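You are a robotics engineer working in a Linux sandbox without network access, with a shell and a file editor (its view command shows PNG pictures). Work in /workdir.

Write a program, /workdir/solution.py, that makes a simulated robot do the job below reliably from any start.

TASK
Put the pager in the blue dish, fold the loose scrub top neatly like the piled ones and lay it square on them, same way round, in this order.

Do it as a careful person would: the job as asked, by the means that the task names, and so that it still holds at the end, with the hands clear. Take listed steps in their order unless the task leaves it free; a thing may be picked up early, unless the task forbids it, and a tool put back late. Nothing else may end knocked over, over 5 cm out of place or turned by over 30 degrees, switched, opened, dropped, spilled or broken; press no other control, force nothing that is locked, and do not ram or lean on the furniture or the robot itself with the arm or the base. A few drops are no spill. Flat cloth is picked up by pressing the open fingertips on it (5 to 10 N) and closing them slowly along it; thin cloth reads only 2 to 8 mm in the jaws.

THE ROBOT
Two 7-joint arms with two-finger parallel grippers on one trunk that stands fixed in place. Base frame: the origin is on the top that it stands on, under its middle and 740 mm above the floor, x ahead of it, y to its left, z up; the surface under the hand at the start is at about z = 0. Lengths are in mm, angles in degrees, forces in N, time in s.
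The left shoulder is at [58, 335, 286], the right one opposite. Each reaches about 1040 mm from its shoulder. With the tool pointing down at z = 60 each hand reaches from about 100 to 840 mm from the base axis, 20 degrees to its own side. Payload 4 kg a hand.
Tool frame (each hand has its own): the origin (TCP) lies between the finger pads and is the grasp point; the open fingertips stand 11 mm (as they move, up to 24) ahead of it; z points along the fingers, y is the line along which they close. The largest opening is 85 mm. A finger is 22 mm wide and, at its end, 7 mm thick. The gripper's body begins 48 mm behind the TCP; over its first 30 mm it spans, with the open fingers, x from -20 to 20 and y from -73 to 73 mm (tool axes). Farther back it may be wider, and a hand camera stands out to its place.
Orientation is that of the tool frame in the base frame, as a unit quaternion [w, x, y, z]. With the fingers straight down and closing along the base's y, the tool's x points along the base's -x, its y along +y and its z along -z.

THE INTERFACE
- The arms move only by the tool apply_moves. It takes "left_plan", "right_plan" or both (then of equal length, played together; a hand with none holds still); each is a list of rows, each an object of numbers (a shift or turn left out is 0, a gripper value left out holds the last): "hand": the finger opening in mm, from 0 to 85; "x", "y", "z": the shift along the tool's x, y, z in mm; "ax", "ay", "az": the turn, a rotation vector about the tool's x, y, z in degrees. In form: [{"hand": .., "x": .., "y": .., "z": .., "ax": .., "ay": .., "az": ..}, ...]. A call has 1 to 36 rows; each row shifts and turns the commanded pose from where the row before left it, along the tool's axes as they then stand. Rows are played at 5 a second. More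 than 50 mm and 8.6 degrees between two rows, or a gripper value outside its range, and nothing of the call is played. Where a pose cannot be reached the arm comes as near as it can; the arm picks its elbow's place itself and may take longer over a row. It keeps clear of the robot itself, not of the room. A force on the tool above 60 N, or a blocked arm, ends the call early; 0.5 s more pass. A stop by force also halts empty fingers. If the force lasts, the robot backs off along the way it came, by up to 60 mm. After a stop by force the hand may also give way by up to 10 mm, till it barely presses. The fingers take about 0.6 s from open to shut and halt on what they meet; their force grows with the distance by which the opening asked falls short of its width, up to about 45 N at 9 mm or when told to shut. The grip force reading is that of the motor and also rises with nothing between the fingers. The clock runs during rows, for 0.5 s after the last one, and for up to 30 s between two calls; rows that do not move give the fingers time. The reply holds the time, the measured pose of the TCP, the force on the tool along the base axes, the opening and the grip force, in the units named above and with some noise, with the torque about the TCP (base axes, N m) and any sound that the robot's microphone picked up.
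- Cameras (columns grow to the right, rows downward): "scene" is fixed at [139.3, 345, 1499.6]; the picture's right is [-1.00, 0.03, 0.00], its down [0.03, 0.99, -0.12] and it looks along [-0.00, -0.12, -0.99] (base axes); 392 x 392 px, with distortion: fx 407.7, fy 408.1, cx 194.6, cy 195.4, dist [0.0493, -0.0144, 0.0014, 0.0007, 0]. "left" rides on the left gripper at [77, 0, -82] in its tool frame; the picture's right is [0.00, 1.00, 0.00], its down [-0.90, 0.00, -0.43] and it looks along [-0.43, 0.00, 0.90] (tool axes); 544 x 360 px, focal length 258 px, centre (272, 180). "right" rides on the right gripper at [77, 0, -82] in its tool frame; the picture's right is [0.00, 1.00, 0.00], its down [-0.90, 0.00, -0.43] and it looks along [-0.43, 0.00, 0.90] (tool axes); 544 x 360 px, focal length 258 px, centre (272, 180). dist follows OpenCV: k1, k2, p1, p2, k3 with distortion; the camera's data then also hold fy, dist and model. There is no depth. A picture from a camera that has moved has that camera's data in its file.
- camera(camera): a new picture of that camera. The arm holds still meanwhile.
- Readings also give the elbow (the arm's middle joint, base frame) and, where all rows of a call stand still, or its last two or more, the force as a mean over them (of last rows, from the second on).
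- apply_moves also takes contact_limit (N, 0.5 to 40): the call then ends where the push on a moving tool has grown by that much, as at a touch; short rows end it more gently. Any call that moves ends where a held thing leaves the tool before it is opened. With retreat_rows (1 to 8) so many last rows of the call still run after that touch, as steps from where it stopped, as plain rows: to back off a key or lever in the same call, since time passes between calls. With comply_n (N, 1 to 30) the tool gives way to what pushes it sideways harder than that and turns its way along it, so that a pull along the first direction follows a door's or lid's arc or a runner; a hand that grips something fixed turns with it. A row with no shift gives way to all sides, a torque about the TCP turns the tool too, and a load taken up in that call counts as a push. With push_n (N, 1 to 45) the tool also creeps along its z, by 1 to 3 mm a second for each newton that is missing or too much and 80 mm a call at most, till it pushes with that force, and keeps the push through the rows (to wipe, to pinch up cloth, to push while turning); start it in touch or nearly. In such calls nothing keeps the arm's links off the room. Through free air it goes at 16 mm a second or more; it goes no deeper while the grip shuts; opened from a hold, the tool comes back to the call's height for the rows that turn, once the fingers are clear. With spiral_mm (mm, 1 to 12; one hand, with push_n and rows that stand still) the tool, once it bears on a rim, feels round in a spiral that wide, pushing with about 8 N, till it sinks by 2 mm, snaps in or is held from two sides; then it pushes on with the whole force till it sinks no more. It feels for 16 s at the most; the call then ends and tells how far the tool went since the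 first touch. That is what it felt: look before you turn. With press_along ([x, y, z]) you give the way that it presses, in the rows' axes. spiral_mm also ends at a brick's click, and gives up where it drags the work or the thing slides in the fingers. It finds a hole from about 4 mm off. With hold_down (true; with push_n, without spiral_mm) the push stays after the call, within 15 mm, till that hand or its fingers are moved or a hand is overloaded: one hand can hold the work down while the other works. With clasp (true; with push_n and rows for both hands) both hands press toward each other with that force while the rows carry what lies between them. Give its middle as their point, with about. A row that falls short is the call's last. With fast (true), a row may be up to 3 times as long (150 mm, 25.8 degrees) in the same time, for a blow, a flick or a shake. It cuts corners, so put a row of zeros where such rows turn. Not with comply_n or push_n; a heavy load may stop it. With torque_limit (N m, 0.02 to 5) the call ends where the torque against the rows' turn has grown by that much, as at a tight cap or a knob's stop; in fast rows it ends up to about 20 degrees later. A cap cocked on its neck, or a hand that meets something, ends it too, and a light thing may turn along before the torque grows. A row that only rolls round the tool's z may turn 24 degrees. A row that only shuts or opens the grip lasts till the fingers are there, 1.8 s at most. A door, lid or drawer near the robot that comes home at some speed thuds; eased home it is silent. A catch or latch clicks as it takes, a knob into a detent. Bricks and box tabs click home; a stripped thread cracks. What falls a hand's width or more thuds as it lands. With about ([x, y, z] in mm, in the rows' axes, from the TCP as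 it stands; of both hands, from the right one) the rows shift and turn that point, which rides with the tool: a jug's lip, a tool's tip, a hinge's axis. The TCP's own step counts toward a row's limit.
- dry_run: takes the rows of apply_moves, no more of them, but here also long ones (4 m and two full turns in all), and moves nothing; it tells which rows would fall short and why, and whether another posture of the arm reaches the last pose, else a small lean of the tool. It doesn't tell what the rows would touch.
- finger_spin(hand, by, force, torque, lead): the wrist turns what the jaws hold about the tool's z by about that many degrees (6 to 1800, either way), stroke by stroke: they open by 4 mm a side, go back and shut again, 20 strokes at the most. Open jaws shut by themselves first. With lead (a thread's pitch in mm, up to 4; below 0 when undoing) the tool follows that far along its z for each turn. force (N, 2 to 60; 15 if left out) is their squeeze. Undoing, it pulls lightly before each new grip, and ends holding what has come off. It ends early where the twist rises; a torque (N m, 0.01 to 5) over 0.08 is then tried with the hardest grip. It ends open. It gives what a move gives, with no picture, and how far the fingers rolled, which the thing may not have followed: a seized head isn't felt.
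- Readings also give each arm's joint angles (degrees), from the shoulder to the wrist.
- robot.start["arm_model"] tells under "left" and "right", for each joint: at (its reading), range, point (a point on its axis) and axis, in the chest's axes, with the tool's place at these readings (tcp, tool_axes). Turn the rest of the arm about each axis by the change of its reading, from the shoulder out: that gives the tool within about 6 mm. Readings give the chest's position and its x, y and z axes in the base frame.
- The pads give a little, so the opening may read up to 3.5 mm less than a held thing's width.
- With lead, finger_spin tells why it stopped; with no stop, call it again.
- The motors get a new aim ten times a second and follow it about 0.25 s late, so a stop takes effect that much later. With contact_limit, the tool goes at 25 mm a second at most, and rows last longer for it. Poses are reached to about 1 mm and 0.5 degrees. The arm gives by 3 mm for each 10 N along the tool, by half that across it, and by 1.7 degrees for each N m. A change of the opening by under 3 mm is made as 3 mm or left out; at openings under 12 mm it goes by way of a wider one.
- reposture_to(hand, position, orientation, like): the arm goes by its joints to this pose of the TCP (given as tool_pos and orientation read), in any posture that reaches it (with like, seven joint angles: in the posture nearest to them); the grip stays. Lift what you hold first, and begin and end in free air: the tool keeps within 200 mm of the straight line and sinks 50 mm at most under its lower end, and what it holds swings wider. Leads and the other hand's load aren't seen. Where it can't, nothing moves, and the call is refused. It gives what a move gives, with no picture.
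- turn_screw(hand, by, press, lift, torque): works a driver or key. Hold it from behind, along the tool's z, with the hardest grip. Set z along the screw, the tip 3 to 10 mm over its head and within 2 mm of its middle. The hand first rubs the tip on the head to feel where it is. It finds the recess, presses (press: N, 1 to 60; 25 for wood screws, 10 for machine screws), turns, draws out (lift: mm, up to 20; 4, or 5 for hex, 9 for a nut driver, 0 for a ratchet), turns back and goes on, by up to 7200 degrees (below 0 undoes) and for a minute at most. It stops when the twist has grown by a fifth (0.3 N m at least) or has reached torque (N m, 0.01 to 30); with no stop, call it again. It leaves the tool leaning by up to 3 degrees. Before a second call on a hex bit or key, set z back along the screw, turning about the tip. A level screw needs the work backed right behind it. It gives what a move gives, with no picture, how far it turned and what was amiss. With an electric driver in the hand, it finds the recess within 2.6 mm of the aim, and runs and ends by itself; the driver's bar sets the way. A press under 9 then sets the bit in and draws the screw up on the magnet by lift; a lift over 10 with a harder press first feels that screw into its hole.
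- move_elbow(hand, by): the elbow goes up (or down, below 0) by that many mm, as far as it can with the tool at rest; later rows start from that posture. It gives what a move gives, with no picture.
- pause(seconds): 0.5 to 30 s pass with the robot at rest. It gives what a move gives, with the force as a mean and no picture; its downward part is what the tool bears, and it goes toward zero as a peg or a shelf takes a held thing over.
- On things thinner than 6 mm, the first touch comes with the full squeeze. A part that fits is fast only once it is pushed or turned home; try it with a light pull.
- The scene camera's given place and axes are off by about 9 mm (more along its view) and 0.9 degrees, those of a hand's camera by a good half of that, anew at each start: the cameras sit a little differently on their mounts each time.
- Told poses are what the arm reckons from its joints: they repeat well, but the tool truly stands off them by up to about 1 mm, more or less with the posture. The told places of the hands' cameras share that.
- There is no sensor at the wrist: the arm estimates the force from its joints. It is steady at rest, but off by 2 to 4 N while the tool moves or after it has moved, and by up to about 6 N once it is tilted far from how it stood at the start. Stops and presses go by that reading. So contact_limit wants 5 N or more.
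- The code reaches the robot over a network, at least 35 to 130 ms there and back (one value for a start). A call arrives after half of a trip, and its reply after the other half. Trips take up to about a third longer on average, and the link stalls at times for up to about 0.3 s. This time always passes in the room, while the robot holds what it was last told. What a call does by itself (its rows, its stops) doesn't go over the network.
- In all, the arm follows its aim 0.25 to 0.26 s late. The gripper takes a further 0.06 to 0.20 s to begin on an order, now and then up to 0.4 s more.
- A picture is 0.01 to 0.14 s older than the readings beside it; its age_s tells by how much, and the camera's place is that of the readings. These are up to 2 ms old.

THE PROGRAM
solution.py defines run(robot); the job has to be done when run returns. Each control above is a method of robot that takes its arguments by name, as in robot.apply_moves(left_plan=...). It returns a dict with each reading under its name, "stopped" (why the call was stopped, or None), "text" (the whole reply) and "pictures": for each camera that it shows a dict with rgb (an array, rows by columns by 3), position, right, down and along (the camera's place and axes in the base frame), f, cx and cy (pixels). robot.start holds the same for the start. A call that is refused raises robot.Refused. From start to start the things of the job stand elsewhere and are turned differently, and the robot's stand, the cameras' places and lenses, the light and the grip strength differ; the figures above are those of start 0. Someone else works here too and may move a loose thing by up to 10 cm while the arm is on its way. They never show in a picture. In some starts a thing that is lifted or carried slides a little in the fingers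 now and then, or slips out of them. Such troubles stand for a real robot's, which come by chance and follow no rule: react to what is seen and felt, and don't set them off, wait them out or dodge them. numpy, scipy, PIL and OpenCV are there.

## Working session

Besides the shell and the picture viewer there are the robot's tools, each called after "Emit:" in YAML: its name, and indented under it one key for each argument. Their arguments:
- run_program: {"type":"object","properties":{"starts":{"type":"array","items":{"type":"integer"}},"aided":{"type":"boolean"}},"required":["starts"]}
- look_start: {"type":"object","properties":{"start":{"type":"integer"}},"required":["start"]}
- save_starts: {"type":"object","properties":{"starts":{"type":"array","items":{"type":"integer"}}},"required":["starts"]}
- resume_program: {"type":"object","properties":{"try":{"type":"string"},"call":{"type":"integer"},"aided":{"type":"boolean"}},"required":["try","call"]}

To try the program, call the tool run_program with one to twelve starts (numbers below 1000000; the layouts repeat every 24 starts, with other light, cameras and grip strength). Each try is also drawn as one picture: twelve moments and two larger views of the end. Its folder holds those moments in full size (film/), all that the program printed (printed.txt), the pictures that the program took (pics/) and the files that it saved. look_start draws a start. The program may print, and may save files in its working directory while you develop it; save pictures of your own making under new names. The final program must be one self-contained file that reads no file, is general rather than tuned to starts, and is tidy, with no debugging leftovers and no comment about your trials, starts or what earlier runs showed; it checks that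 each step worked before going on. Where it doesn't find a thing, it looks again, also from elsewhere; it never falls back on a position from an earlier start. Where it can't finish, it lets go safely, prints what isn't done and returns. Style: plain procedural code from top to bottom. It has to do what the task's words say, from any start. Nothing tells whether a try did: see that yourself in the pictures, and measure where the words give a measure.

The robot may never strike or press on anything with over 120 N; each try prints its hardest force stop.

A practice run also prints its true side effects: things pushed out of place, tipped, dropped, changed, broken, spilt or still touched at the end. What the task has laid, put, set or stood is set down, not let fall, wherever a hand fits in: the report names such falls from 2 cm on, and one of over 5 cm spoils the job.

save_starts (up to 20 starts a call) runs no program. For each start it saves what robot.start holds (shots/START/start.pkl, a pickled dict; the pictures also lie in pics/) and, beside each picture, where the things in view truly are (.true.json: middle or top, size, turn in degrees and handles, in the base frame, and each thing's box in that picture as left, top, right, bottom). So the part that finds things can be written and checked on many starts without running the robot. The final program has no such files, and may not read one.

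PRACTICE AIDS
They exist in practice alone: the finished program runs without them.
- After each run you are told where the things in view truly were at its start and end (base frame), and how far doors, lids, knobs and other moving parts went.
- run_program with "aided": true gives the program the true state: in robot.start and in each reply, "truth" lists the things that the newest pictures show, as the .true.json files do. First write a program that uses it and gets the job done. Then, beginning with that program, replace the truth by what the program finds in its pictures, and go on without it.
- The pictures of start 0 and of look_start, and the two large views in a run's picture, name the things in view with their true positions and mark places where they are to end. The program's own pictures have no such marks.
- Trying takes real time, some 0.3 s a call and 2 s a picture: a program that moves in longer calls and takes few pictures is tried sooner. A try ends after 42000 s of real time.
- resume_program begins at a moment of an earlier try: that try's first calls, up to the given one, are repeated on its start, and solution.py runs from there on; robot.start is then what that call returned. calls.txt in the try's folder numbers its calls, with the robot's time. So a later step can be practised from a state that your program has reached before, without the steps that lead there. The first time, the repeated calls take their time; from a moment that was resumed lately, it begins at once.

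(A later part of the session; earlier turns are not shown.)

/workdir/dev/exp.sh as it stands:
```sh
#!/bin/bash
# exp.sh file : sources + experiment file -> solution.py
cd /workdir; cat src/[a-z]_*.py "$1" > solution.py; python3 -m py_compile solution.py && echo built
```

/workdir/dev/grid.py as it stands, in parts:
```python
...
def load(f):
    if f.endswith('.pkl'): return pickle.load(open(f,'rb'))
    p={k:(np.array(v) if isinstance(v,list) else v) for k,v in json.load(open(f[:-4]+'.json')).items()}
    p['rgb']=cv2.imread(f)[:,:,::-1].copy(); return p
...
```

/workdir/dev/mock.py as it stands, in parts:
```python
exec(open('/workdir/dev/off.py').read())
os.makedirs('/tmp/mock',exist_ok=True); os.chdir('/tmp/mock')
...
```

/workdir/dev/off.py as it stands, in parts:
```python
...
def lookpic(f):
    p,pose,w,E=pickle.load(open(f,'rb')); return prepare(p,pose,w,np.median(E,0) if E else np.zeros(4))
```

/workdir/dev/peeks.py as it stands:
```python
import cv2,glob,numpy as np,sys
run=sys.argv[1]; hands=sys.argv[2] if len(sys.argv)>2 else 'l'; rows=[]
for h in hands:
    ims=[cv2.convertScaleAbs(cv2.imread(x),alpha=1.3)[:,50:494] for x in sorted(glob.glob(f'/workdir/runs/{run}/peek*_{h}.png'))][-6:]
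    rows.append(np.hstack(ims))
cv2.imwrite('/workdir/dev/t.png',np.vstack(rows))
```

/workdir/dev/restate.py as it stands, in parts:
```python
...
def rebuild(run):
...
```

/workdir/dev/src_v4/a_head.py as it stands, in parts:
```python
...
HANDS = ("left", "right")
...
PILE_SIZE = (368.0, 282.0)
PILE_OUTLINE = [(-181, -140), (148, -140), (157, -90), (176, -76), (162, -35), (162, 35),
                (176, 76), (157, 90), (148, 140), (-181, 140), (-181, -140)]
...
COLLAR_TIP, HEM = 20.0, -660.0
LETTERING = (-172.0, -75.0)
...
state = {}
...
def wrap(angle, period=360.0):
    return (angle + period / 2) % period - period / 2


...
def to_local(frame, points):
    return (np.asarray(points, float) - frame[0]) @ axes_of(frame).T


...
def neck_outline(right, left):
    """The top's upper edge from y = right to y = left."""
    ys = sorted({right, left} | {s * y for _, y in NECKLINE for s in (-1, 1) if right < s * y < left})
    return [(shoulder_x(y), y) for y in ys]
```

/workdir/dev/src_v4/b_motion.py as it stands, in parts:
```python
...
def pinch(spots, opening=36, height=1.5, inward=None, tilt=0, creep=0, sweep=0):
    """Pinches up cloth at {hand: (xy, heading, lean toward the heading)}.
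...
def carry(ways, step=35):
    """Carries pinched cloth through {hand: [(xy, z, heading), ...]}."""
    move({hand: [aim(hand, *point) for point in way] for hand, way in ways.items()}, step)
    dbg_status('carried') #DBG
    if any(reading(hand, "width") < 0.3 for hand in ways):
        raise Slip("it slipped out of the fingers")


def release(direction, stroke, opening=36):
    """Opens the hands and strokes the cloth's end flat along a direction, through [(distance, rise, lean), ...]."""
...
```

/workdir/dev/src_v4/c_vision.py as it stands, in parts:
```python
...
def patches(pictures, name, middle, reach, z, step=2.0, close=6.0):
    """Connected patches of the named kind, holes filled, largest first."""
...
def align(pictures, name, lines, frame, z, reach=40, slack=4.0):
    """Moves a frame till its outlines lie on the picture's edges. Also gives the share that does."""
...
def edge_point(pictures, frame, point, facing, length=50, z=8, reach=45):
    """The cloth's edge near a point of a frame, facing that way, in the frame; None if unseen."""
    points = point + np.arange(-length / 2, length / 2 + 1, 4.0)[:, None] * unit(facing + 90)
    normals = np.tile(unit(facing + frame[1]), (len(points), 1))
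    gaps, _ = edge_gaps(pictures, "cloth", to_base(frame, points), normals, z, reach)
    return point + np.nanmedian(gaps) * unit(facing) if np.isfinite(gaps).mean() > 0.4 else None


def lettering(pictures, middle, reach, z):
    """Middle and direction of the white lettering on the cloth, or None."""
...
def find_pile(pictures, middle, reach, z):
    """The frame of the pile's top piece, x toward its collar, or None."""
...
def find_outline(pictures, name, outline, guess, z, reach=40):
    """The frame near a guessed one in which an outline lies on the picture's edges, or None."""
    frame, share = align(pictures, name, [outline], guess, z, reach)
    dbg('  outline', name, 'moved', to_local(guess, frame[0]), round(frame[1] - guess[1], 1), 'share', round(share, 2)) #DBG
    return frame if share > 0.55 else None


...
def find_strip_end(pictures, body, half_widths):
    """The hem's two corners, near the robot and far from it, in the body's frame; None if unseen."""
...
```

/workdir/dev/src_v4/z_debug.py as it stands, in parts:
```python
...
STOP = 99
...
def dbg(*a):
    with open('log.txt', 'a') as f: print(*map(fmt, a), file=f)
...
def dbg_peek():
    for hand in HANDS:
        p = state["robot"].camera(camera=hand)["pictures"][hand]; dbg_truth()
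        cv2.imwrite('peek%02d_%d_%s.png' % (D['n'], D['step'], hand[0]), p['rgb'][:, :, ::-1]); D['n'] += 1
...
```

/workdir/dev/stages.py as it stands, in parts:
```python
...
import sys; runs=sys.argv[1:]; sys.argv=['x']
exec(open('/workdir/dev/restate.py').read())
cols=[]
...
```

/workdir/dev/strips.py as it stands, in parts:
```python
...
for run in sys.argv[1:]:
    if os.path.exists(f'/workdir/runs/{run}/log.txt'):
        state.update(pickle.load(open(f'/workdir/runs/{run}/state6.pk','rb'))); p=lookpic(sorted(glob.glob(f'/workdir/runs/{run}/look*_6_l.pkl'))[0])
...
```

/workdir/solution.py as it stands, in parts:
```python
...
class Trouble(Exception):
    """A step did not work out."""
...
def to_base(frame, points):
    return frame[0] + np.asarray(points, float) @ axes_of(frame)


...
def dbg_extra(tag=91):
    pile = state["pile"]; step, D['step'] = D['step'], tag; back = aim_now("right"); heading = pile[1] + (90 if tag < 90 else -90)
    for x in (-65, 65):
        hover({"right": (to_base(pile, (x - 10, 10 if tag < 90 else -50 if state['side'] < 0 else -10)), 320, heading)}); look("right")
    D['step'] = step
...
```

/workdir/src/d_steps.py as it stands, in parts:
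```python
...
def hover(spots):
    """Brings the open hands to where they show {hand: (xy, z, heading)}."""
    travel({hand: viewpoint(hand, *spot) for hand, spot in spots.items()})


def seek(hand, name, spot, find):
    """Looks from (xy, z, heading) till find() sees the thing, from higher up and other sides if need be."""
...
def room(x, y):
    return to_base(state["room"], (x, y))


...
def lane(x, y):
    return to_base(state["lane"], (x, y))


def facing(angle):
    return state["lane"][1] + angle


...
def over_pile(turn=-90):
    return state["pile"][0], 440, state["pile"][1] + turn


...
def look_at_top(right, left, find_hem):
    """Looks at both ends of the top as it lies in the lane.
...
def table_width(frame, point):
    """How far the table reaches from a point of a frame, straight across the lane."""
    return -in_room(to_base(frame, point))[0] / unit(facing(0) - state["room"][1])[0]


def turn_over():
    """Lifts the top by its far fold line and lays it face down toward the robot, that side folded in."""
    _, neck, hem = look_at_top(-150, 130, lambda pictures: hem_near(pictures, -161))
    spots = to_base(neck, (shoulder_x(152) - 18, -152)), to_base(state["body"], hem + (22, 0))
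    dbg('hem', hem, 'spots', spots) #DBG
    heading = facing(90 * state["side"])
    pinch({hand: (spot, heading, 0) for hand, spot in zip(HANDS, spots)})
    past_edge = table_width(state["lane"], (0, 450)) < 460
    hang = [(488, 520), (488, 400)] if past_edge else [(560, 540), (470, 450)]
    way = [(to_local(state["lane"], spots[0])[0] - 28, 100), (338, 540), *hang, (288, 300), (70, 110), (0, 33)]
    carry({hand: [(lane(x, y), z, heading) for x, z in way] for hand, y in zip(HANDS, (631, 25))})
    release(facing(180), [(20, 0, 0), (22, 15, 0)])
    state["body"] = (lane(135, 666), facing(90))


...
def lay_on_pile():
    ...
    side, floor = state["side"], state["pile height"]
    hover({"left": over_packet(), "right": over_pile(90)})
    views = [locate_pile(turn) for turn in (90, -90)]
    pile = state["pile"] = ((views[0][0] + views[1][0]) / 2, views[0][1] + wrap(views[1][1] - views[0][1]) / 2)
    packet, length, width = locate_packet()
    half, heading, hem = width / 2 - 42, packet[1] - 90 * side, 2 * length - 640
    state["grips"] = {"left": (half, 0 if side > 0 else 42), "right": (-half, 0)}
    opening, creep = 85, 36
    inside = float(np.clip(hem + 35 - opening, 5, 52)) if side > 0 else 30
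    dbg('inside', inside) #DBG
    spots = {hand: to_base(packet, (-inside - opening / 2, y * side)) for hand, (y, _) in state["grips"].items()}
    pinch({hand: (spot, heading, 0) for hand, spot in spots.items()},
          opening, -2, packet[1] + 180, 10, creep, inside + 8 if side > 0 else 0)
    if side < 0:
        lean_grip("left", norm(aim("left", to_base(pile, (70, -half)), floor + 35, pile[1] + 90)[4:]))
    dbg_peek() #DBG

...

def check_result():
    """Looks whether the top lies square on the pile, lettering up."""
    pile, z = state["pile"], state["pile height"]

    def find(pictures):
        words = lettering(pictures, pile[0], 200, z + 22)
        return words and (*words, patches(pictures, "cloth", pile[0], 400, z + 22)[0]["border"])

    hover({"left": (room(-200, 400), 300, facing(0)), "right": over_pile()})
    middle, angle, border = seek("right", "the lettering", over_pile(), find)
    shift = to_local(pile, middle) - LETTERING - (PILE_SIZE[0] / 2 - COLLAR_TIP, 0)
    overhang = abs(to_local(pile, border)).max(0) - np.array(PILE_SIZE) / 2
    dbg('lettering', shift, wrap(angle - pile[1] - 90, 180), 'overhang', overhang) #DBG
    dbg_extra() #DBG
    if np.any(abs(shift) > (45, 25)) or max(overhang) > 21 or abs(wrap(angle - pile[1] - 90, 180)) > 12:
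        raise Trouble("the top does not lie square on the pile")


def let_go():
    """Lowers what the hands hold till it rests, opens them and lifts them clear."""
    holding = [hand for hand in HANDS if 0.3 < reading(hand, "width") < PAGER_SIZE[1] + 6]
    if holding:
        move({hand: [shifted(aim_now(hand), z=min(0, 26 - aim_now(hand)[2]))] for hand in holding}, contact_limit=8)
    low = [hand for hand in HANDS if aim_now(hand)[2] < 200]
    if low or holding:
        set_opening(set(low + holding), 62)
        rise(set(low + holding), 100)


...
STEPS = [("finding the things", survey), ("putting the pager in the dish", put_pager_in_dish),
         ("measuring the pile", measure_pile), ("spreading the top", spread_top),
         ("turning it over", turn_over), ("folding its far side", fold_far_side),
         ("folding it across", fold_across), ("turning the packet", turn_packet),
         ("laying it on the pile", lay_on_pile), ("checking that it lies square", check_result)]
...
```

View /workdir/dev/t.png

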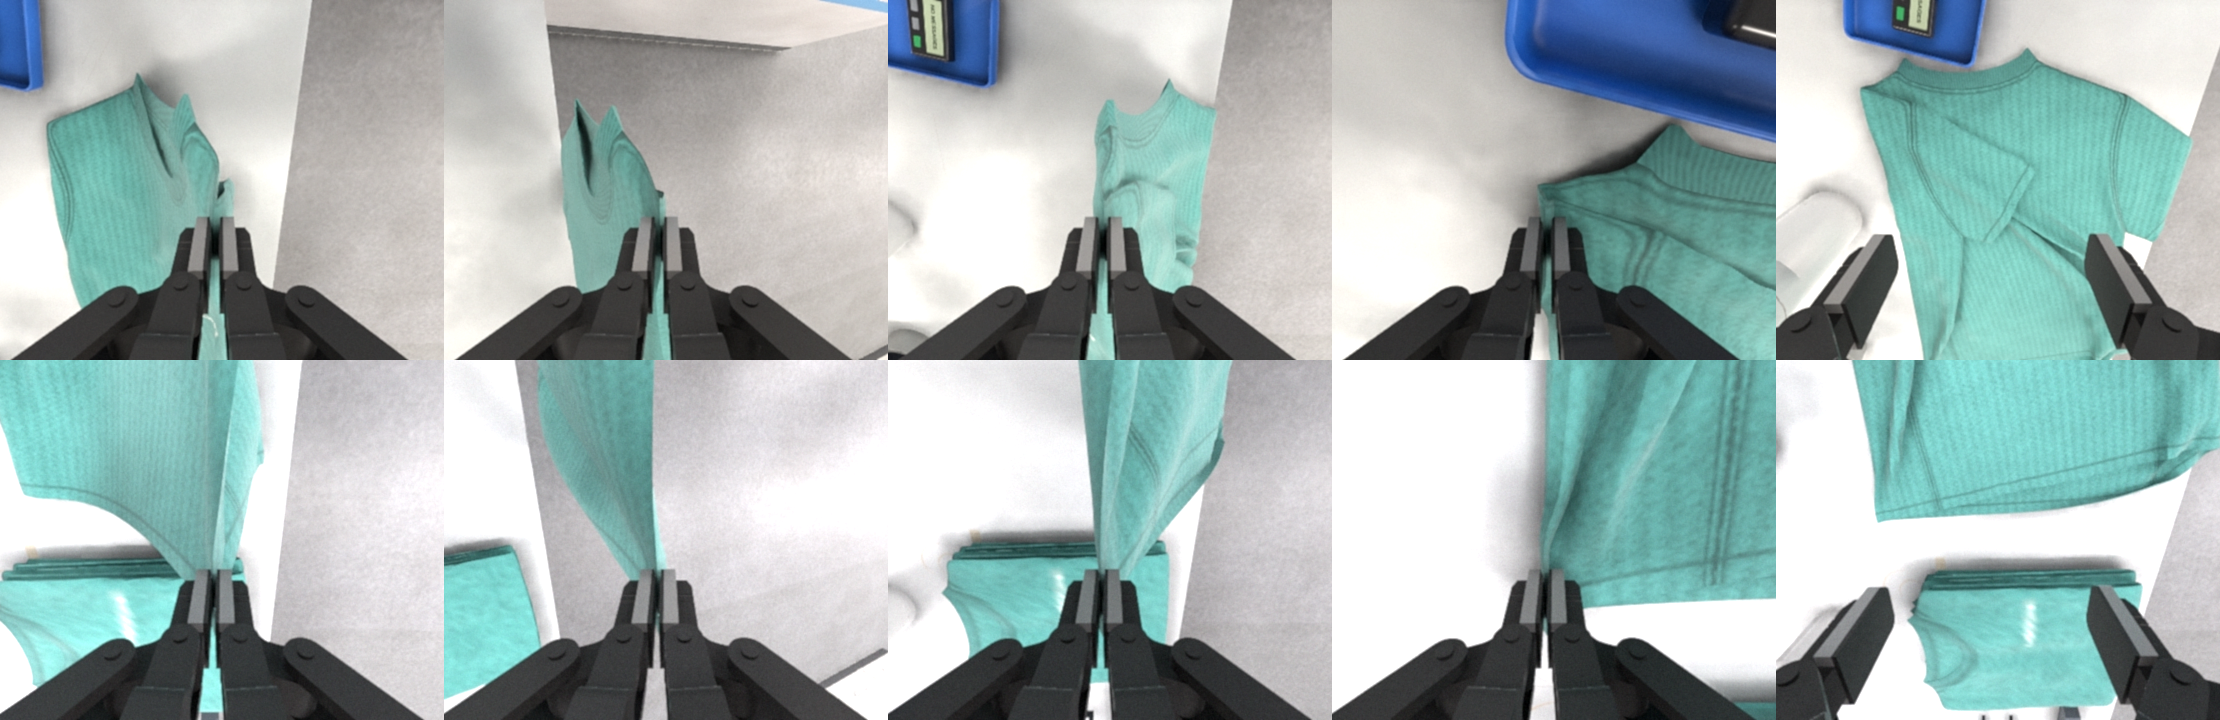

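```bash
cd /workdir; grep -A3 "^== 5" runs/0[2-6]*/log.txt | grep -E "neck" | sed 's/runs\///; s/\/log.txt//' | tr '\n' ';'; grep -h -A4 "^== 4" runs/0[2-6]*/log.txt | grep -c hem; grep "^hem " runs/0[2-6]*/log.txt | cut -c1-120; python3 - <<'EOF'
import pickle,glob,cv2,numpy as np
ims=[]
for r,w in (('022_start25','2.7 2.7'),('026_start72','2.8 2.8'),('039_start82','3.2 3.2'),('039_start92','3.1 2.8'),('046_start82','3.2 2.8'),('022_start70','5.6 5.2'),('023_start28','5.3 5.3'),('026_start29','6.3 3.5'),('028_start49','6.9 3.9'),('056_start29','7.3 3.1'),('046_start64','5.2 2.7'),('062_start87','6.1 3.2')):
    f=sorted(glob.glob(f'/workdir/runs/{r}/look*_5_r.pkl'))[0]
    im=pickle.load(open(f,'rb'))[0]['rgb'][:240,:,::-1].copy(); cv2.putText(im,r+' '+w,(4,230),0,.6,(0,0,255),2); ims.append(im)
cv2.imwrite('/workdir/dev/t.png',np.vstack([np.hstack(ims[i:i+3]) for i in range(0,12,3)]))
EOF
```

```text
022_start25-   TRUE H- (536 -145 10) H+ (244 -118 19) T+ (333 435 7) T- (626 403 -44) neck (296 521 2) top 28;022_start25-neck [295.6 522. ] 3.6;022_start70-   TRUE H- (544 -150 15) H+ (232 -132 20) T+ (280 436 11) T- (629 401 -52) neck (301 514 2) top 34;022_start70-neck [307.  515.6] 4.4;023_start28-   TRUE H- (541 -110 13) H+ (251 -101 20) T+ (373 446 6) T- (628 435 -42) neck (299 559 2) top 20;023_start28-neck [298.4 561.1] 2.6;026_start29-   TRUE H- (529 -146 13) H+ (247 -124 20) T+ (358 425 5) T- (629 396 -49) neck (308 531 2) top 20;026_start29-neck [310.5 534.4] 2;026_start72-   TRUE H- (532 -121 14) H+ (231 -101 18) T+ (347 434 5) T- (628 424 -43) neck (297 547 2) top 31;026_start72-neck [300.6 547.4] 3.9;028_start49-   TRUE H- (549 -130 14) H+ (232 -120 19) T+ (355 423 6) T- (627 415 -52) neck (306 539 2) top 22;028_start49-neck [307.6 541.6] 3.2;028_start54-   TRUE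 H- (530 -139 15) H+ (243 -127 19) T+ (368 416 8) T- (628 404 -37) neck (295 533 2) top 28;028_start54-neck [293.4 536. ] 2.6;039_start82-   TRUE H- (517 -129 2) H+ (258 -109 7) T+ (369 437 8) T- (624 409 -39) neck (304 538 25) top 30;039_start82-neck [308.  544.9] 0.7;039_start92-   TRUE H- (536 -121 14) H+ (252 -106 19) T+ (355 441 5) T- (627 422 -48) neck (304 552 2) top 20;039_start92-neck [306.2 551.1] 1.9;046_start64-   TRUE H- (467 -540 2) H+ (181 -475 20) T+ (392 48 6) T- (684 -23 5) neck (357 162 2) top 21;046_start82-   TRUE H- (538 -112 9) H+ (243 -106 18) T+ (353 444 7) T- (624 436 -31) neck (285 546 21) top 34;046_start82-neck [298.2 549.5] 2.2;056_start29-   TRUE H- (532 -137 15) H+ (246 -115 19) T+ (359 431 7) T- (626 406 -54) neck (310 538 2) top 25;056_start29-neck [311.1 540.4] 1.9;056_start51-   TRUE H- (479 -551 2) H+ (192 -494 21) T+ (386 31 6) T- (683 -32 8) neck (351 150 2) top 21;062_start87-   TRUE H- (438 -557 12) H+ (162 -473 21) T+ (397 36 9) T- (678 -59 4) neck (372 152 2) top 21;062_start88-   TRUE H- (469 -536 2) H+ (182 -473 20) T+ (386 50 5) T- (681 -18 2) neck (353 164 2) top 22;0
runs/022_start25/log.txt:hem [-649.5 -160. ] spots ([555.2 481.3] [ 560.8 -101.4])
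runs/022_start70/log.txt:hem [-646.5 -160. ] spots ([560.1 475.1] [ 562.3 -109.8])
runs/023_start28/log.txt:hem [-648.5 -160. ] spots ([546.3 513.6] [554.9 -72.4])
runs/026_start29/log.txt:hem [-659.5 -164. ] spots ([553.7 493.5] [ 558.5 -104.7])
runs/026_start72/log.txt:hem [-657.5 -164. ] spots ([548.9 515.3] [561.8 -81.5])
runs/028_start49/log.txt:hem [-656.5 -164. ] spots ([557.3 498.4] [566.8 -94.3])
runs/028_start54/log.txt:hem [-656.5 -164. ] spots ([547.4 488.1] [ 552.6 -105.9])
runs/039_start82/log.txt:hem [-645.5 -164. ] spots ([541.3 498.2] [541.8 -95.8])
runs/039_start92/log.txt:hem [-655.5 -164. ] spots ([549.3 513.5] [560.2 -81.1])
runs/046_start64/log.txt:hem [-656.5 -164. ] spots ([529.5  87.8] [ 443.7 -505.1])
runs/046_start82/log.txt:hem [-652.5 -164. ] spots ([544.1 524.5] [561.5 -75.5])
runs/056_start29/log.txt:hem [-660.5 -164. ] spots ([552.1 503. ] [560.9 -96.7])
runs/056_start51/log.txt:hem [-651.5 -164. ] spots ([521.1  71. ] [ 448.  -514.3])
runs/062_start87/log.txt:hem [-654.5 -161. ] spots ([545.6  76.5] [ 428.6 -511.4])
runs/062_start88/log.txt:hem [-651.5 -161. ] spots ([522.4  92.5] [ 436.6 -498.4])
```

View /workdir/dev/t.png

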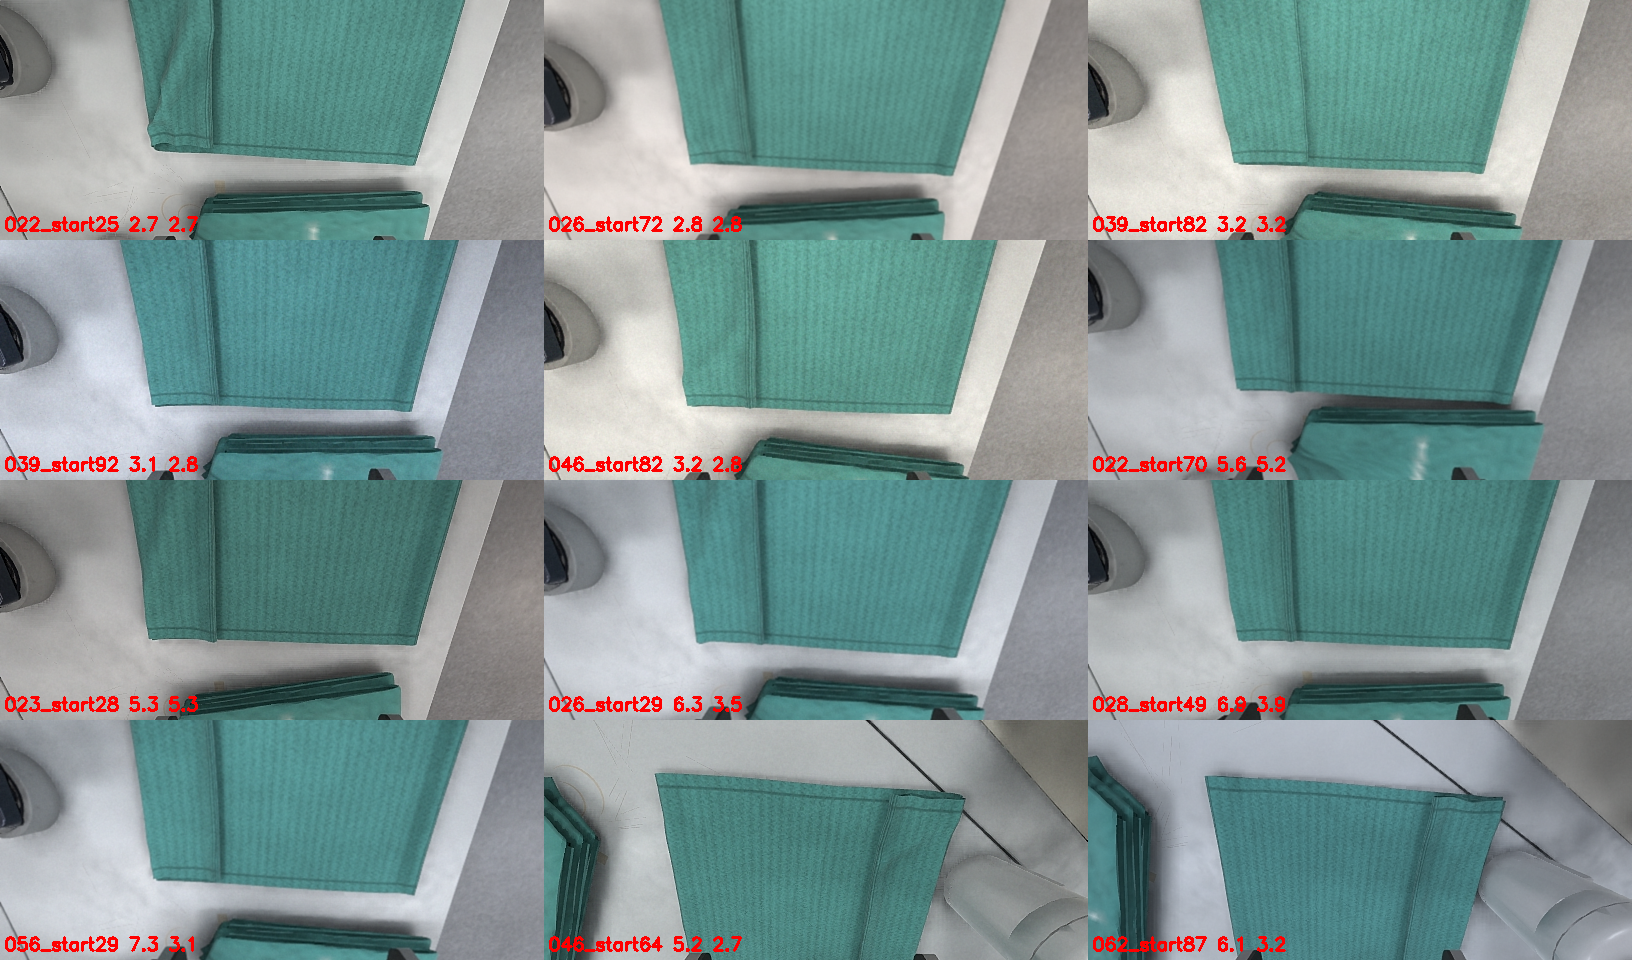

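```bash
cd /workdir; cat > dev/x_313.py <<'EOF'
RESUME = ('075_start313', 4)
OPEN = 46
def x_step():
    heading = facing(90); spots = np.array([541., 512.]), np.array([559., -82.])
    pinch({hand: (spot, heading, 0) for hand, spot in zip(HANDS, spots)}, OPEN)
    past_edge = table_width(state["lane"], (0, 450)) < 460
    hang = [(488, 520), (488, 400)] if past_edge else [(560, 540), (470, 450)]
    way = [(to_local(state["lane"], spots[0])[0] - 28, 100), (338, 540), *hang, (288, 300), (70, 110), (0, 33)]
    carry({hand: [(lane(x, y), z, heading) for x, z in way] for hand, y in zip(HANDS, (631, 25))})
    release(facing(180), [(20, 0, 0), (22, 15, 0)])
    state["body"] = (lane(135, 666), facing(90))
    dbg(look_at_top(-250, 60, lambda shown: find_strip_end(shown, state["body"], (125, 255)))[2]); dbg_peek()
STEPS[4] = ("x", x_step); STOP = 4
EOF
dev/exp.sh dev/x_313.py
```

```text
built
```

Emit:
resume_program:
  try: "075_start313"
  call: 45
  aided: true

```text
start 313: the program ran to its end; ended at 124 s after 12 calls; force stops 0; side effects: none; picture: runs/079_start313/film.png
truly, at the start (base frame, mm): pager middle [182.0, -93.0, 10.0], turned 125.0 degrees; dish top [234.0, 628.0, 4.0], turned 78.0 degrees; teal scrub top middle [327.0, 241.0, 7.0], its own corners (two of the hem, then the upper outer ends) [[579.0, 374.0, 2.0], [370.0, -76.0, 2.0], [387.0, -66.0, 5.0], [279.0, 303.0, 9.0]], the middle of its top edge [513.0, 298.0, 6.0], 49% lying open; blue dish middle [234.0, 628.0, 13.0], turned 78.0 degrees; folded teal scrub top middle [379.0, -333.0, 49.0], turned 93.0 degrees; folded teal scrub top middle [369.0, -333.0, 29.0], turned 94.0 degrees; folded teal scrub top middle [364.0, -336.0, 9.0], turned 91.0 degrees
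truly, at the end (base frame, mm): pager middle [233.0, 630.0, 14.0], turned -102.0 degrees; dish top [234.0, 628.0, 4.0], turned 78.0 degrees; teal scrub top middle [332.0, 245.0, 4.0], its own corners (two of the hem, then the upper outer ends) [[532.0, -121.0, 2.0], [247.0, -115.0, 20.0], [349.0, 438.0, 5.0], [628.0, 426.0, -24.0]], the middle of its top edge [281.0, 550.0, 2.0], 78% lying open; blue dish middle [234.0, 628.0, 13.0], turned 78.0 degrees; folded teal scrub top middle [379.0, -333.0, 49.0], turned 93.0 degrees; folded teal scrub top middle [369.0, -333.0, 29.0], turned 94.0 degrees; folded teal scrub top middle [364.0, -336.0, 9.0], turned 91.0 degrees
The pager is in the dish and the folded top lies on the pile.
```

```bash
cd /workdir; cat runs/079_start313/log.txt; python3 dev/peeks.py 079_start313 lr; sed -i 's/^OPEN = 46/OPEN = 36/' dev/x_313.py; dev/exp.sh dev/x_313.py
```

```text
== 4 x calls 0 t=96/506
  pinch t=108/621  |l [540, 512, 26] w6.5 F[0, -1, 7] j3=-7 |r [560, -81, 27] w8.4 F[0, 2, 8] j3=9
  carried t=118/743  |l [160, 516, 34] w3.2 F[2, 0, 2] j3=-3 |r [169, -92, 35] w4.1 F[-1, 0, 2] j3=4
   TRUE H- (532 -121 2) H+ (247 -115 20) T+ (349 438 5) T- (628 426 -24) neck (281 550 2) top 20
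  mount left [ 4.3 -2.7  2.1  0.1]
  outline cloth moved [-2.9 12.4] 2 share 0.96
neck [281.  548.1] 2
([-662.5  137.5] [-669.5 -236.5])
built
```

View /workdir/dev/t.png

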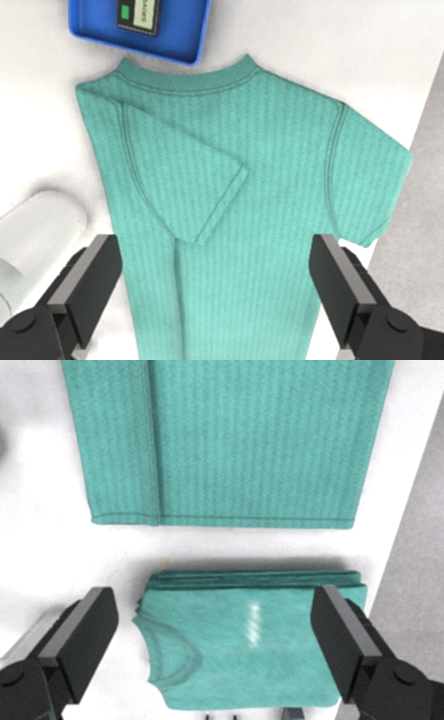

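Emit:
resume_program:
  try: "075_start313"
  call: 45
  aided: true

```text
start 313: the program ran to its end; ended at 123 s after 12 calls; force stops 0; side effects: none; picture: runs/080_start313/film.png
truly, at the start (base frame, mm): pager middle [182.0, -93.0, 10.0], turned 125.0 degrees; dish top [234.0, 628.0, 4.0], turned 78.0 degrees; teal scrub top middle [327.0, 241.0, 7.0], its own corners (two of the hem, then the upper outer ends) [[579.0, 374.0, 2.0], [370.0, -76.0, 2.0], [387.0, -66.0, 5.0], [279.0, 303.0, 9.0]], the middle of its top edge [513.0, 298.0, 6.0], 49% lying open; blue dish middle [234.0, 628.0, 13.0], turned 78.0 degrees; folded teal scrub top middle [379.0, -333.0, 49.0], turned 93.0 degrees; folded teal scrub top middle [369.0, -333.0, 29.0], turned 94.0 degrees; folded teal scrub top middle [364.0, -336.0, 9.0], turned 91.0 degrees
truly, at the end (base frame, mm): pager middle [233.0, 630.0, 14.0], turned -102.0 degrees; dish top [234.0, 628.0, 4.0], turned 78.0 degrees; teal scrub top middle [339.0, 248.0, 3.0], its own corners (two of the hem, then the upper outer ends) [[541.0, -116.0, 10.0], [249.0, -111.0, 20.0], [356.0, 440.0, 5.0], [625.0, 432.0, -32.0]], the middle of its top edge [285.0, 552.0, 2.0], 77% lying open; blue dish middle [234.0, 628.0, 13.0], turned 78.0 degrees; folded teal scrub top middle [379.0, -333.0, 49.0], turned 93.0 degrees; folded teal scrub top middle [369.0, -333.0, 29.0], turned 94.0 degrees; folded teal scrub top middle [364.0, -336.0, 9.0], turned 91.0 degrees
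The pager is in the dish and the folded top lies on the pile.
```

```bash
cd /workdir; cat runs/080_start313/log.txt; cat > /tmp/f.py <<'EOF'
exec(open('/workdir/dev/off.py').read())
for run in ('079_start313','080_start313'):
    state.update(pickle.load(open('/workdir/runs/075_start313/state4.pk','rb')))
    p=lookpic(sorted(glob.glob(f'/workdir/runs/{run}/look*_l.pkl'))[0])
    neck=find_outline([p],"cloth",neck_outline(-250,60),(lane(135,666),facing(90)),4); b=(neck[0],facing(90))
    print(run,[edge_point([p],b,(x,138),90,20) for x in (-40,-100,-170)])
EOF
python3 /tmp/f.py
```

```text
== 4 x calls 0 t=96/0
  pinch t=106/118  |l [543, 512, 27] w8.1 F[0, 2, 7] j3=-6 |r [560, -81, 27] w6.8 F[-1, 1, 7] j3=9
  carried t=116/240  |l [161, 516, 33] w4.3 F[3, 1, 2] j3=-2 |r [169, -91, 34] w3.2 F[1, 1, 2] j3=4
   TRUE H- (541 -116 10) H+ (249 -111 20) T+ (356 440 5) T- (625 432 -32) neck (285 552 2) top 21
  mount left [ 4.9 -2.2  2.6  0.6]
  outline cloth moved [-0.9  7.6] 2.3 share 1
neck [285.8 550.2] 2.3
([-661.5  135.5] [-667.5 -244.5])
  outline cloth moved [-3.3 13.8] 2.4 share 0.96
079_start313 [array([-40. , 146.5]), array([-100.,  139.]), array([-170. ,  135.5])]
  outline cloth moved [-1.2  9.4] 2.8 share 0.98
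080_start313 [array([-40., 147.]), array([-100. ,  139.5]), array([-170. ,  133.5])]
```

```bash
cd /workdir; cat > dev/chk.py <<'EOF'
import sys; runs=sys.argv[1:]; sys.argv=['x']
exec(open('/workdir/dev/restate.py').read())
def dbg(*a): pass
for run in runs:
    P=rebuild(run); os.chdir('/tmp'); R=[q for q in P if q[1]=='right']
    v=[find_pile([q[2]],state['pile'][0],420,47) for q in R[-4:-2]]
    if any(a is None for a in v): print(run,'?'); continue
    pile=((v[0][0]+v[1][0])/2,v[0][1]+wrap(v[1][1]-v[0][1])/2); z=57.5; pics=[R[-1][2]]
    m,a=lettering(pics,pile[0],200,z+22); out=[]
    for dz in (22,12):
        b=patches(pics,'cloth',pile[0],400,z+dz)[0]['border']; out.append(abs(to_local(pile,b)).max(0)-np.array(PILE_SIZE)/2)
    print(run,'shift',to_local(pile,m)-LETTERING-(PILE_SIZE[0]/2-COLLAR_TIP,0),'angle %.1f'%wrap(a-pile[1]-90,180),'over',out)
EOF
python3 dev/chk.py 068_start300 068_start301 069_start302 069_start303 070_start304 070_start305 070_start306 070_start307 070_start308 075_start310 075_start311 075_start312 075_start313
```

```text
068_start300 shift [-1.4  2.2] angle 6.3 over [array([ 0.2, -0.4]), array([4.2, 3.5])]
068_start301 shift [2.8 5.1] angle 7.9 over [array([-2.2,  9.1]), array([ 1.8, 11.2])]
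069_start302 shift [26.6  6.6] angle 6.2 over [array([-0.1,  7. ]), array([ 3.9, 11.1])]
069_start303 shift [20.   1.1] angle 4.1 over [array([ 0.6, 13.9]), array([ 5.8, 15.5])]
070_start304 shift [20.8 13.8] angle 8.7 over [array([-1.2, 34.6]), array([ 4.8, 43.4])]
070_start305 shift [1.  9.2] angle 4.9 over [array([ 2.1, 15.3]), array([ 6.3, 20.7])]
070_start306 shift [-183.7  151.4] angle 0.2 over [array([-0.1, 10.3]), array([ 3.9, 12.3])]
070_start307 shift [17.9  8.1] angle 11.2 over [array([ 5.7, 11.7]), array([10.8, 13.3])]
070_start308 shift [-4.4  0.2] angle 1.2 over [array([-7.6, 12.8]), array([-3.6, 14.8])]
075_start310 shift [-0.4  9.6] angle 3.9 over [array([-9.1,  6.3]), array([-5. , 10.7])]
075_start311 shift [7.8 9.2] angle 8.3 over [array([-0.6,  9.4]), array([ 3.4, 10.2])]
075_start312 shift [22.6  9.6] angle 6.3 over [array([-6.2,  6.5]), array([-2. , 11.7])]
075_start313 shift [19.7 -2.4] angle 8.7 over [array([25. , 10.8]), array([30.4, 12.8])]
```

```bash
cd /workdir; cat > dev/flip.py <<'EOF'
import sys; runs=sys.argv[1:]; sys.argv=['x']
exec(open('/workdir/dev/restate.py').read())
def dbg(*a): pass
for run in runs:
    P=rebuild(run); os.chdir('/tmp'); out=[]
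    for n,h,p,pose in P[:-1]:
        if h=='right' and pose[0][2]>400:
            for patch in patches([p],'cloth',state['pile'][0],420,47,4.0):
                if patch['whole'] and np.all(abs(patch['size']-PILE_SIZE)<50):
                    c,a=patch['frame']; fits=sorted([align([p],'cloth',[PILE_OUTLINE],(c,a+t),47,24) for t in (0,180)],key=lambda f:-f[1])
                    w=lettering([p],c,200,58)
                    out.append(f"{n[:3]}:{fits[0][0][1]%360:.0f} {fits[0][1]:.2f}/{fits[1][1]:.2f} {'L%d'%to_local(fits[0][0],w[0])[1] if w else '-'}")
    print(run,' | '.join(out))
EOF
python3 dev/flip.py 068_start300 068_start301 069_start302 069_start303 070_start304 070_start305 070_start306 070_start307 070_start308 070_start309 075_start310 075_start311 075_start312 075_start313; ls runs/070_start306/pics | grep png | tr '\n' ' '
```

```text
068_start300 004:180 0.82/0.67 L-63 | 057:180 0.89/0.70 L-64 | 128:180 0.75/0.57 L-64 | 130:180 0.89/0.69 L-64
068_start301 004:178 0.79/0.64 L-63 | 028:178 0.84/0.69 L-64 | 099:178 0.67/0.54 L-61 | 103:178 0.86/0.68 L-63
069_start302 004:182 0.81/0.66 L-61 | 031:182 0.87/0.70 L-63 | 104:182 0.70/0.47 L-58 | 106:182 0.87/0.70 L-75
069_start303 007:239 0.90/0.68 L-68 | 030:239 0.89/0.71 L-65 | 102:239 0.87/0.65 L-69 | 104:239 0.88/0.71 L-66
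070_start304 007:234 0.85/0.66 L-67 | 035:234 0.83/0.59 L-67 | 109:234 0.87/0.65 L-67 | 113:234 0.84/0.63 L-67
070_start305 004:185 0.78/0.60 L-63 | 027:185 0.89/0.70 L-63 | 098:185 0.72/0.49 L-60 | 098:3 0.10/0.09 - | 102:185 0.88/0.70 L-63
070_start306 004:180 0.82/0.66 L-63 | 028:180 0.87/0.70 L-63 | 100:180 0.69/0.54 L-59 | 102:180 0.88/0.71 L-72
070_start307 007:242 0.84/0.67 L-68 | 033:242 0.84/0.67 L-68 | 104:242 0.84/0.65 L-68 | 107:241 0.84/0.60 L-67
070_start308 004:181 0.79/0.61 L-64 | 031:181 0.84/0.69 L-64 | 106:180 0.67/0.46 L-63 | 108:181 0.85/0.68 L-64
070_start309 004:187 0.78/0.60 L-63 | 029:187 0.86/0.70 L-60 | 100:187 0.71/0.46 L-61 | 102:187 0.87/0.70 L-62
075_start310 004:181 0.77/0.57 L-63 | 028:181 0.81/0.67 L-63 | 101:181 0.66/0.45 L-62 | 104:181 0.84/0.68 L-63
075_start311 004:179 0.77/0.53 L-63 | 033:179 0.84/0.69 L-63 | 106:179 0.66/0.56 L-64 | 108:179 0.85/0.69 L-64
075_start312 004:185 0.79/0.63 L-61 | 031:185 0.86/0.70 L-61 | 102:185 0.67/0.48 L-59 | 105:185 0.88/0.71 L-75
075_start313 004:183 0.79/0.63 L-66 | 031:184 0.87/0.68 L-65 | 118:183 0.67/0.55 L-63 | 121:184 0.87/0.68 L-65
000_left.png 000_right.png 000_scene.png 003_left.png 004_right.png 008_left.png 016_left.png 023_left.png 025_left.png 028_right.png 035_left.png 041_right.png 053_left.png 054_right.png 067_left.png 068_right.png 078_left.png 079_right.png 086_left.png 087_right.png 100_right.png 102_right.png 103_left.png 106_left.png 107_right.png 120_right.png 
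```

```bash
cd /workdir; python3 - <<'EOF'
p='src/d_steps.py'; s=open(p).read()
s=s.replace('np.clip(hem + 35 - opening, 5, 52)','np.clip(hem + 35 - opening, 5, 40)')
old='''    pinch({hand: (spot, heading, 0) for hand, spot in zip(HANDS, spots)})
    past_edge'''; assert old in s
s=s.replace(old,'''    pinch({hand: (spot, heading, 0) for hand, spot in zip(HANDS, spots)}, 45)
    past_edge''')
a=s.index('def check_result():'); b=s.index('def let_go():')
s=s[:a]+'''def check_result():
    """Looks whether the top lies square on the pile, lettering up."""
    pile, z = state["pile"], state["pile height"]
    place = np.add(LETTERING, (PILE_SIZE[0] / 2 - COLLAR_TIP, 0))

    def find(pictures):
        words = lettering(pictures, to_base(pile, place), 110, z + 22)
        return words and (*words, patches(pictures, "cloth", pile[0], 400, z + 12)[0]["border"])

    hover({"left": (room(-200, 400), 300, facing(0)), "right": over_pile()})
    middle, angle, border = seek("right", "the lettering", over_pile(), find)
    shift = to_local(pile, middle) - place
    overhang = abs(to_local(pile, border)).max(0) - np.array(PILE_SIZE) / 2
    dbg('lettering', shift, wrap(angle - pile[1] - 90, 180), 'overhang', overhang) #DBG
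    dbg_extra() #DBG
    if np.any(abs(shift) > (45, 25)) or max(overhang) > 25 or abs(wrap(angle - pile[1] - 90, 180)) > 11:
        raise Trouble("the top does not lie square on the pile")


'''+s[b:]
open(p,'w').write(s)
p='dev/chk.py'; s=open(p).read()
s=s.replace("lettering(pics,pile[0],200,z+22)","lettering(pics,to_base(pile,(-8,-75)),110,z+22)"); open(p,'w').write(s)
EOF
python3 dev/chk.py 068_start300 068_start301 069_start302 069_start303 070_start304 070_start305 070_start306 070_start307 070_start308 075_start310 075_start311 075_start312 075_start313; dev/build.sh; for a in "" "B 15"; do python3 dev/mock.py $a 2>&1 | tail -1; done; dev/build.sh final; awk 'length>120' solution.py; cp solution.py dev/final_v5.py; rm -rf dev/src_v5; cp -r src dev/src_v5
```

```text
068_start300 shift [-1.6  2.6] angle 6.1 over [array([ 0.2, -0.4]), array([4.2, 3.5])]
068_start301 shift [2.8 4.9] angle 7.9 over [array([-2.2,  9.1]), array([ 1.8, 11.2])]
069_start302 shift [26.5  6.3] angle 6.0 over [array([-0.1,  7. ]), array([ 3.9, 11.1])]
069_start303 shift [19.9  1.6] angle 4.2 over [array([ 0.6, 13.9]), array([ 5.8, 15.5])]
070_start304 shift [20.8 13.3] angle 8.6 over [array([-1.2, 34.6]), array([ 4.8, 43.4])]
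070_start305 shift [1.  8.9] angle 4.7 over [array([ 2.1, 15.3]), array([ 6.3, 20.7])]
070_start306 shift [-0.5  6.6] angle 6.6 over [array([-0.1, 10.3]), array([ 3.9, 12.3])]
070_start307 shift [18.2  7.9] angle 11.4 over [array([ 5.7, 11.7]), array([10.8, 13.3])]
070_start308 shift [-4.4 -0. ] angle 1.2 over [array([-7.6, 12.8]), array([-3.6, 14.8])]
075_start310 shift [-0.4 10. ] angle 3.8 over [array([-9.1,  6.3]), array([-5. , 10.7])]
075_start311 shift [7.8 9.1] angle 8.4 over [array([-0.6,  9.4]), array([ 3.4, 10.2])]
075_start312 shift [22.6  9.9] angle 6.2 over [array([-6.2,  6.5]), array([-2. , 11.7])]
075_start313 shift [19.7 -2.6] angle 8.6 over [array([25. , 10.8]), array([30.4, 12.8])]
1336 solution.py
The pager is in the dish and the folded top lies on the pile.
The pager is in the dish and the folded top lies on the pile.
1230 solution.py
```

Emit:
run_program:
  starts: [314,315,316,317]

```text
start 314: the program ran to its end; ended at 215 s after 94 calls; force stops 0; side effects: none; picture: runs/081_start314/film.png
truly, at the start (base frame, mm): pager middle [195.0, -60.0, 10.0], turned 152.0 degrees; dish top [279.0, 610.0, 4.0], turned 97.0 degrees; teal scrub top middle [321.0, 258.0, 7.0], its own corners (two of the hem, then the upper outer ends) [[571.0, 393.0, 2.0], [367.0, -59.0, 2.0], [383.0, -48.0, 5.0], [272.0, 319.0, 9.0]], the middle of its top edge [506.0, 316.0, 6.0], 49% lying open; blue dish middle [279.0, 610.0, 13.0], turned 97.0 degrees; folded teal scrub top middle [398.0, -302.0, 49.0], turned 90.0 degrees; folded teal scrub top middle [388.0, -298.0, 29.0], turned 91.0 degrees; folded teal scrub top middle [381.0, -301.0, 9.0], turned 89.0 degrees
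truly, at the end (base frame, mm): pager middle [281.0, 610.0, 14.0], turned -83.0 degrees; dish top [279.0, 610.0, 4.0], turned 97.0 degrees; teal scrub top middle [414.0, -314.0, 72.0], its own corners (two of the hem, then the upper outer ends) [[292.0, -403.0, 70.0], [280.0, -220.0, 65.0], [363.0, -344.0, 85.0], [316.0, -425.0, 69.0]], the middle of its top edge [251.0, -296.0, 65.0], 28% lying open; folded teal scrub top middle [398.0, -302.0, 49.0], turned 90.0 degrees; folded teal scrub top middle [388.0, -298.0, 29.0], turned 91.0 degrees; folded teal scrub top middle [381.0, -301.0, 9.0], turned 89.0 degrees
The pager is in the dish and the folded top lies on the pile.

start 315: the program ran to its end; ended at 266 s after 110 calls; force stops 0; side effects: none; picture: runs/081_start315/film.png
truly, at the start (base frame, mm): pager middle [439.0, -435.0, 10.0], turned -171.0 degrees; dish top [124.0, 208.0, 4.0], turned 150.0 degrees; teal scrub top middle [343.0, -93.0, 7.0], its own corners (two of the hem, then the upper outer ends) [[428.0, 178.0, 2.0], [598.0, -287.0, 2.0], [603.0, -268.0, 5.0], [266.0, -83.0, 9.0]], the middle of its top edge [435.0, 78.0, 6.0], 49% lying open; folded teal scrub top middle [775.0, -483.0, 49.0], turned 141.0 degrees; folded teal scrub top middle [770.0, -492.0, 29.0], turned 142.0 degrees; folded teal scrub top middle [769.0, -498.0, 9.0], turned 139.0 degrees
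truly, at the end (base frame, mm): pager middle [125.0, 206.0, 14.0], turned 151.0 degrees; dish top [124.0, 208.0, 4.0], turned 150.0 degrees; teal scrub top middle [785.0, -471.0, 73.0], its own corners (two of the hem, then the upper outer ends) [[771.0, -582.0, 71.0], [684.0, -517.0, 74.0], [782.0, -547.0, 71.0], [837.0, -544.0, 68.0]], the middle of its top edge [660.0, -590.0, 61.0], 29% lying open; folded teal scrub top middle [774.0, -484.0, 49.0], turned 141.0 degrees; folded teal scrub top middle [770.0, -492.0, 29.0], turned 142.0 degrees; folded teal scrub top middle [769.0, -499.0, 9.0], turned 139.0 degrees
The pager is in the dish and the folded top lies on the pile.

start 316: the program ran to its end; ended at 238 s after 95 calls; force stops 0; side effects: none; picture: runs/081_start316/film.png
truly, at the start (base frame, mm): pager middle [280.0, -104.0, 10.0], turned 110.0 degrees; dish top [383.0, 651.0, 4.0], turned 117.0 degrees; teal scrub top middle [327.0, 242.0, 7.0], its own corners (two of the hem, then the upper outer ends) [[578.0, 374.0, 2.0], [370.0, -76.0, 2.0], [387.0, -66.0, 5.0], [279.0, 303.0, 9.0]], the middle of its top edge [513.0, 298.0, 6.0], 49% lying open; blue dish middle [383.0, 651.0, 13.0], turned 117.0 degrees; folded teal scrub top middle [358.0, -318.0, 49.0], turned 99.0 degrees; folded teal scrub top middle [350.0, -317.0, 29.0], turned 100.0 degrees; folded teal scrub top middle [345.0, -327.0, 9.0], turned 97.0 degrees
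truly, at the end (base frame, mm): pager middle [385.0, 649.0, 14.0], turned -63.0 degrees; dish top [384.0, 651.0, 4.0], turned 117.0 degrees; teal scrub top middle [381.0, -324.0, 71.0], its own corners (two of the hem, then the upper outer ends) [[260.0, -402.0, 73.0], [260.0, -229.0, 73.0], [347.0, -363.0, 64.0], [288.0, -438.0, 76.0]], the middle of its top edge [196.0, -338.0, 61.0], 30% lying open; folded teal scrub top middle [358.0, -318.0, 49.0], turned 99.0 degrees; folded teal scrub top middle [350.0, -317.0, 29.0], turned 100.0 degrees; folded teal scrub top middle [345.0, -327.0, 9.0], turned 97.0 degrees
The pager is in the dish and the folded top lies on the pile.

start 317: the program ran to its end; ended at 144 s after 64 calls; force stops 0; side effects: none; picture: runs/081_start317/film.png
truly, at the start (base frame, mm): pager middle [109.0, -15.0, 10.0], turned 80.0 degrees; dish top [390.0, 648.0, 4.0], turned 68.0 degrees; teal scrub top middle [298.0, 258.0, 7.0], its own corners (two of the hem, then the upper outer ends) [[549.0, 391.0, 2.0], [341.0, -59.0, 2.0], [358.0, -48.0, 5.0], [250.0, 320.0, 9.0]], the middle of its top edge [484.0, 315.0, 6.0], 49% lying open; blue dish middle [390.0, 648.0, 13.0], turned 68.0 degrees; folded teal scrub top middle [382.0, -334.0, 49.0], turned 86.0 degrees; folded teal scrub top middle [372.0, -325.0, 29.0], turned 87.0 degrees; folded teal scrub top middle [367.0, -327.0, 9.0], turned 84.0 degrees
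truly, at the end (base frame, mm): pager middle [392.0, 649.0, 14.0], turned -112.0 degrees; dish top [391.0, 648.0, 4.0], turned 68.0 degrees; teal scrub top middle [374.0, -67.0, 18.0], its own corners (two of the hem, then the upper outer ends) [[257.0, -152.0, 2.0], [599.0, -114.0, 15.0], [413.0, -60.0, 17.0], [418.0, 2.0, 17.0]], the middle of its top edge [550.0, -139.0, 2.0], 24% lying open; folded teal scrub top middle [382.0, -334.0, 49.0], turned 86.0 degrees; folded teal scrub top middle [372.0, -325.0, 29.0], turned 87.0 degrees; folded teal scrub top middle [367.0, -327.0, 9.0], turned 84.0 degrees
Taking the top anew: it slipped out of the fingers.
Stopped: could not find the collar. Not done: turning it over, folding its far side, folding it across, turning the packet, laying it on the pile, checking that it lies square.
```

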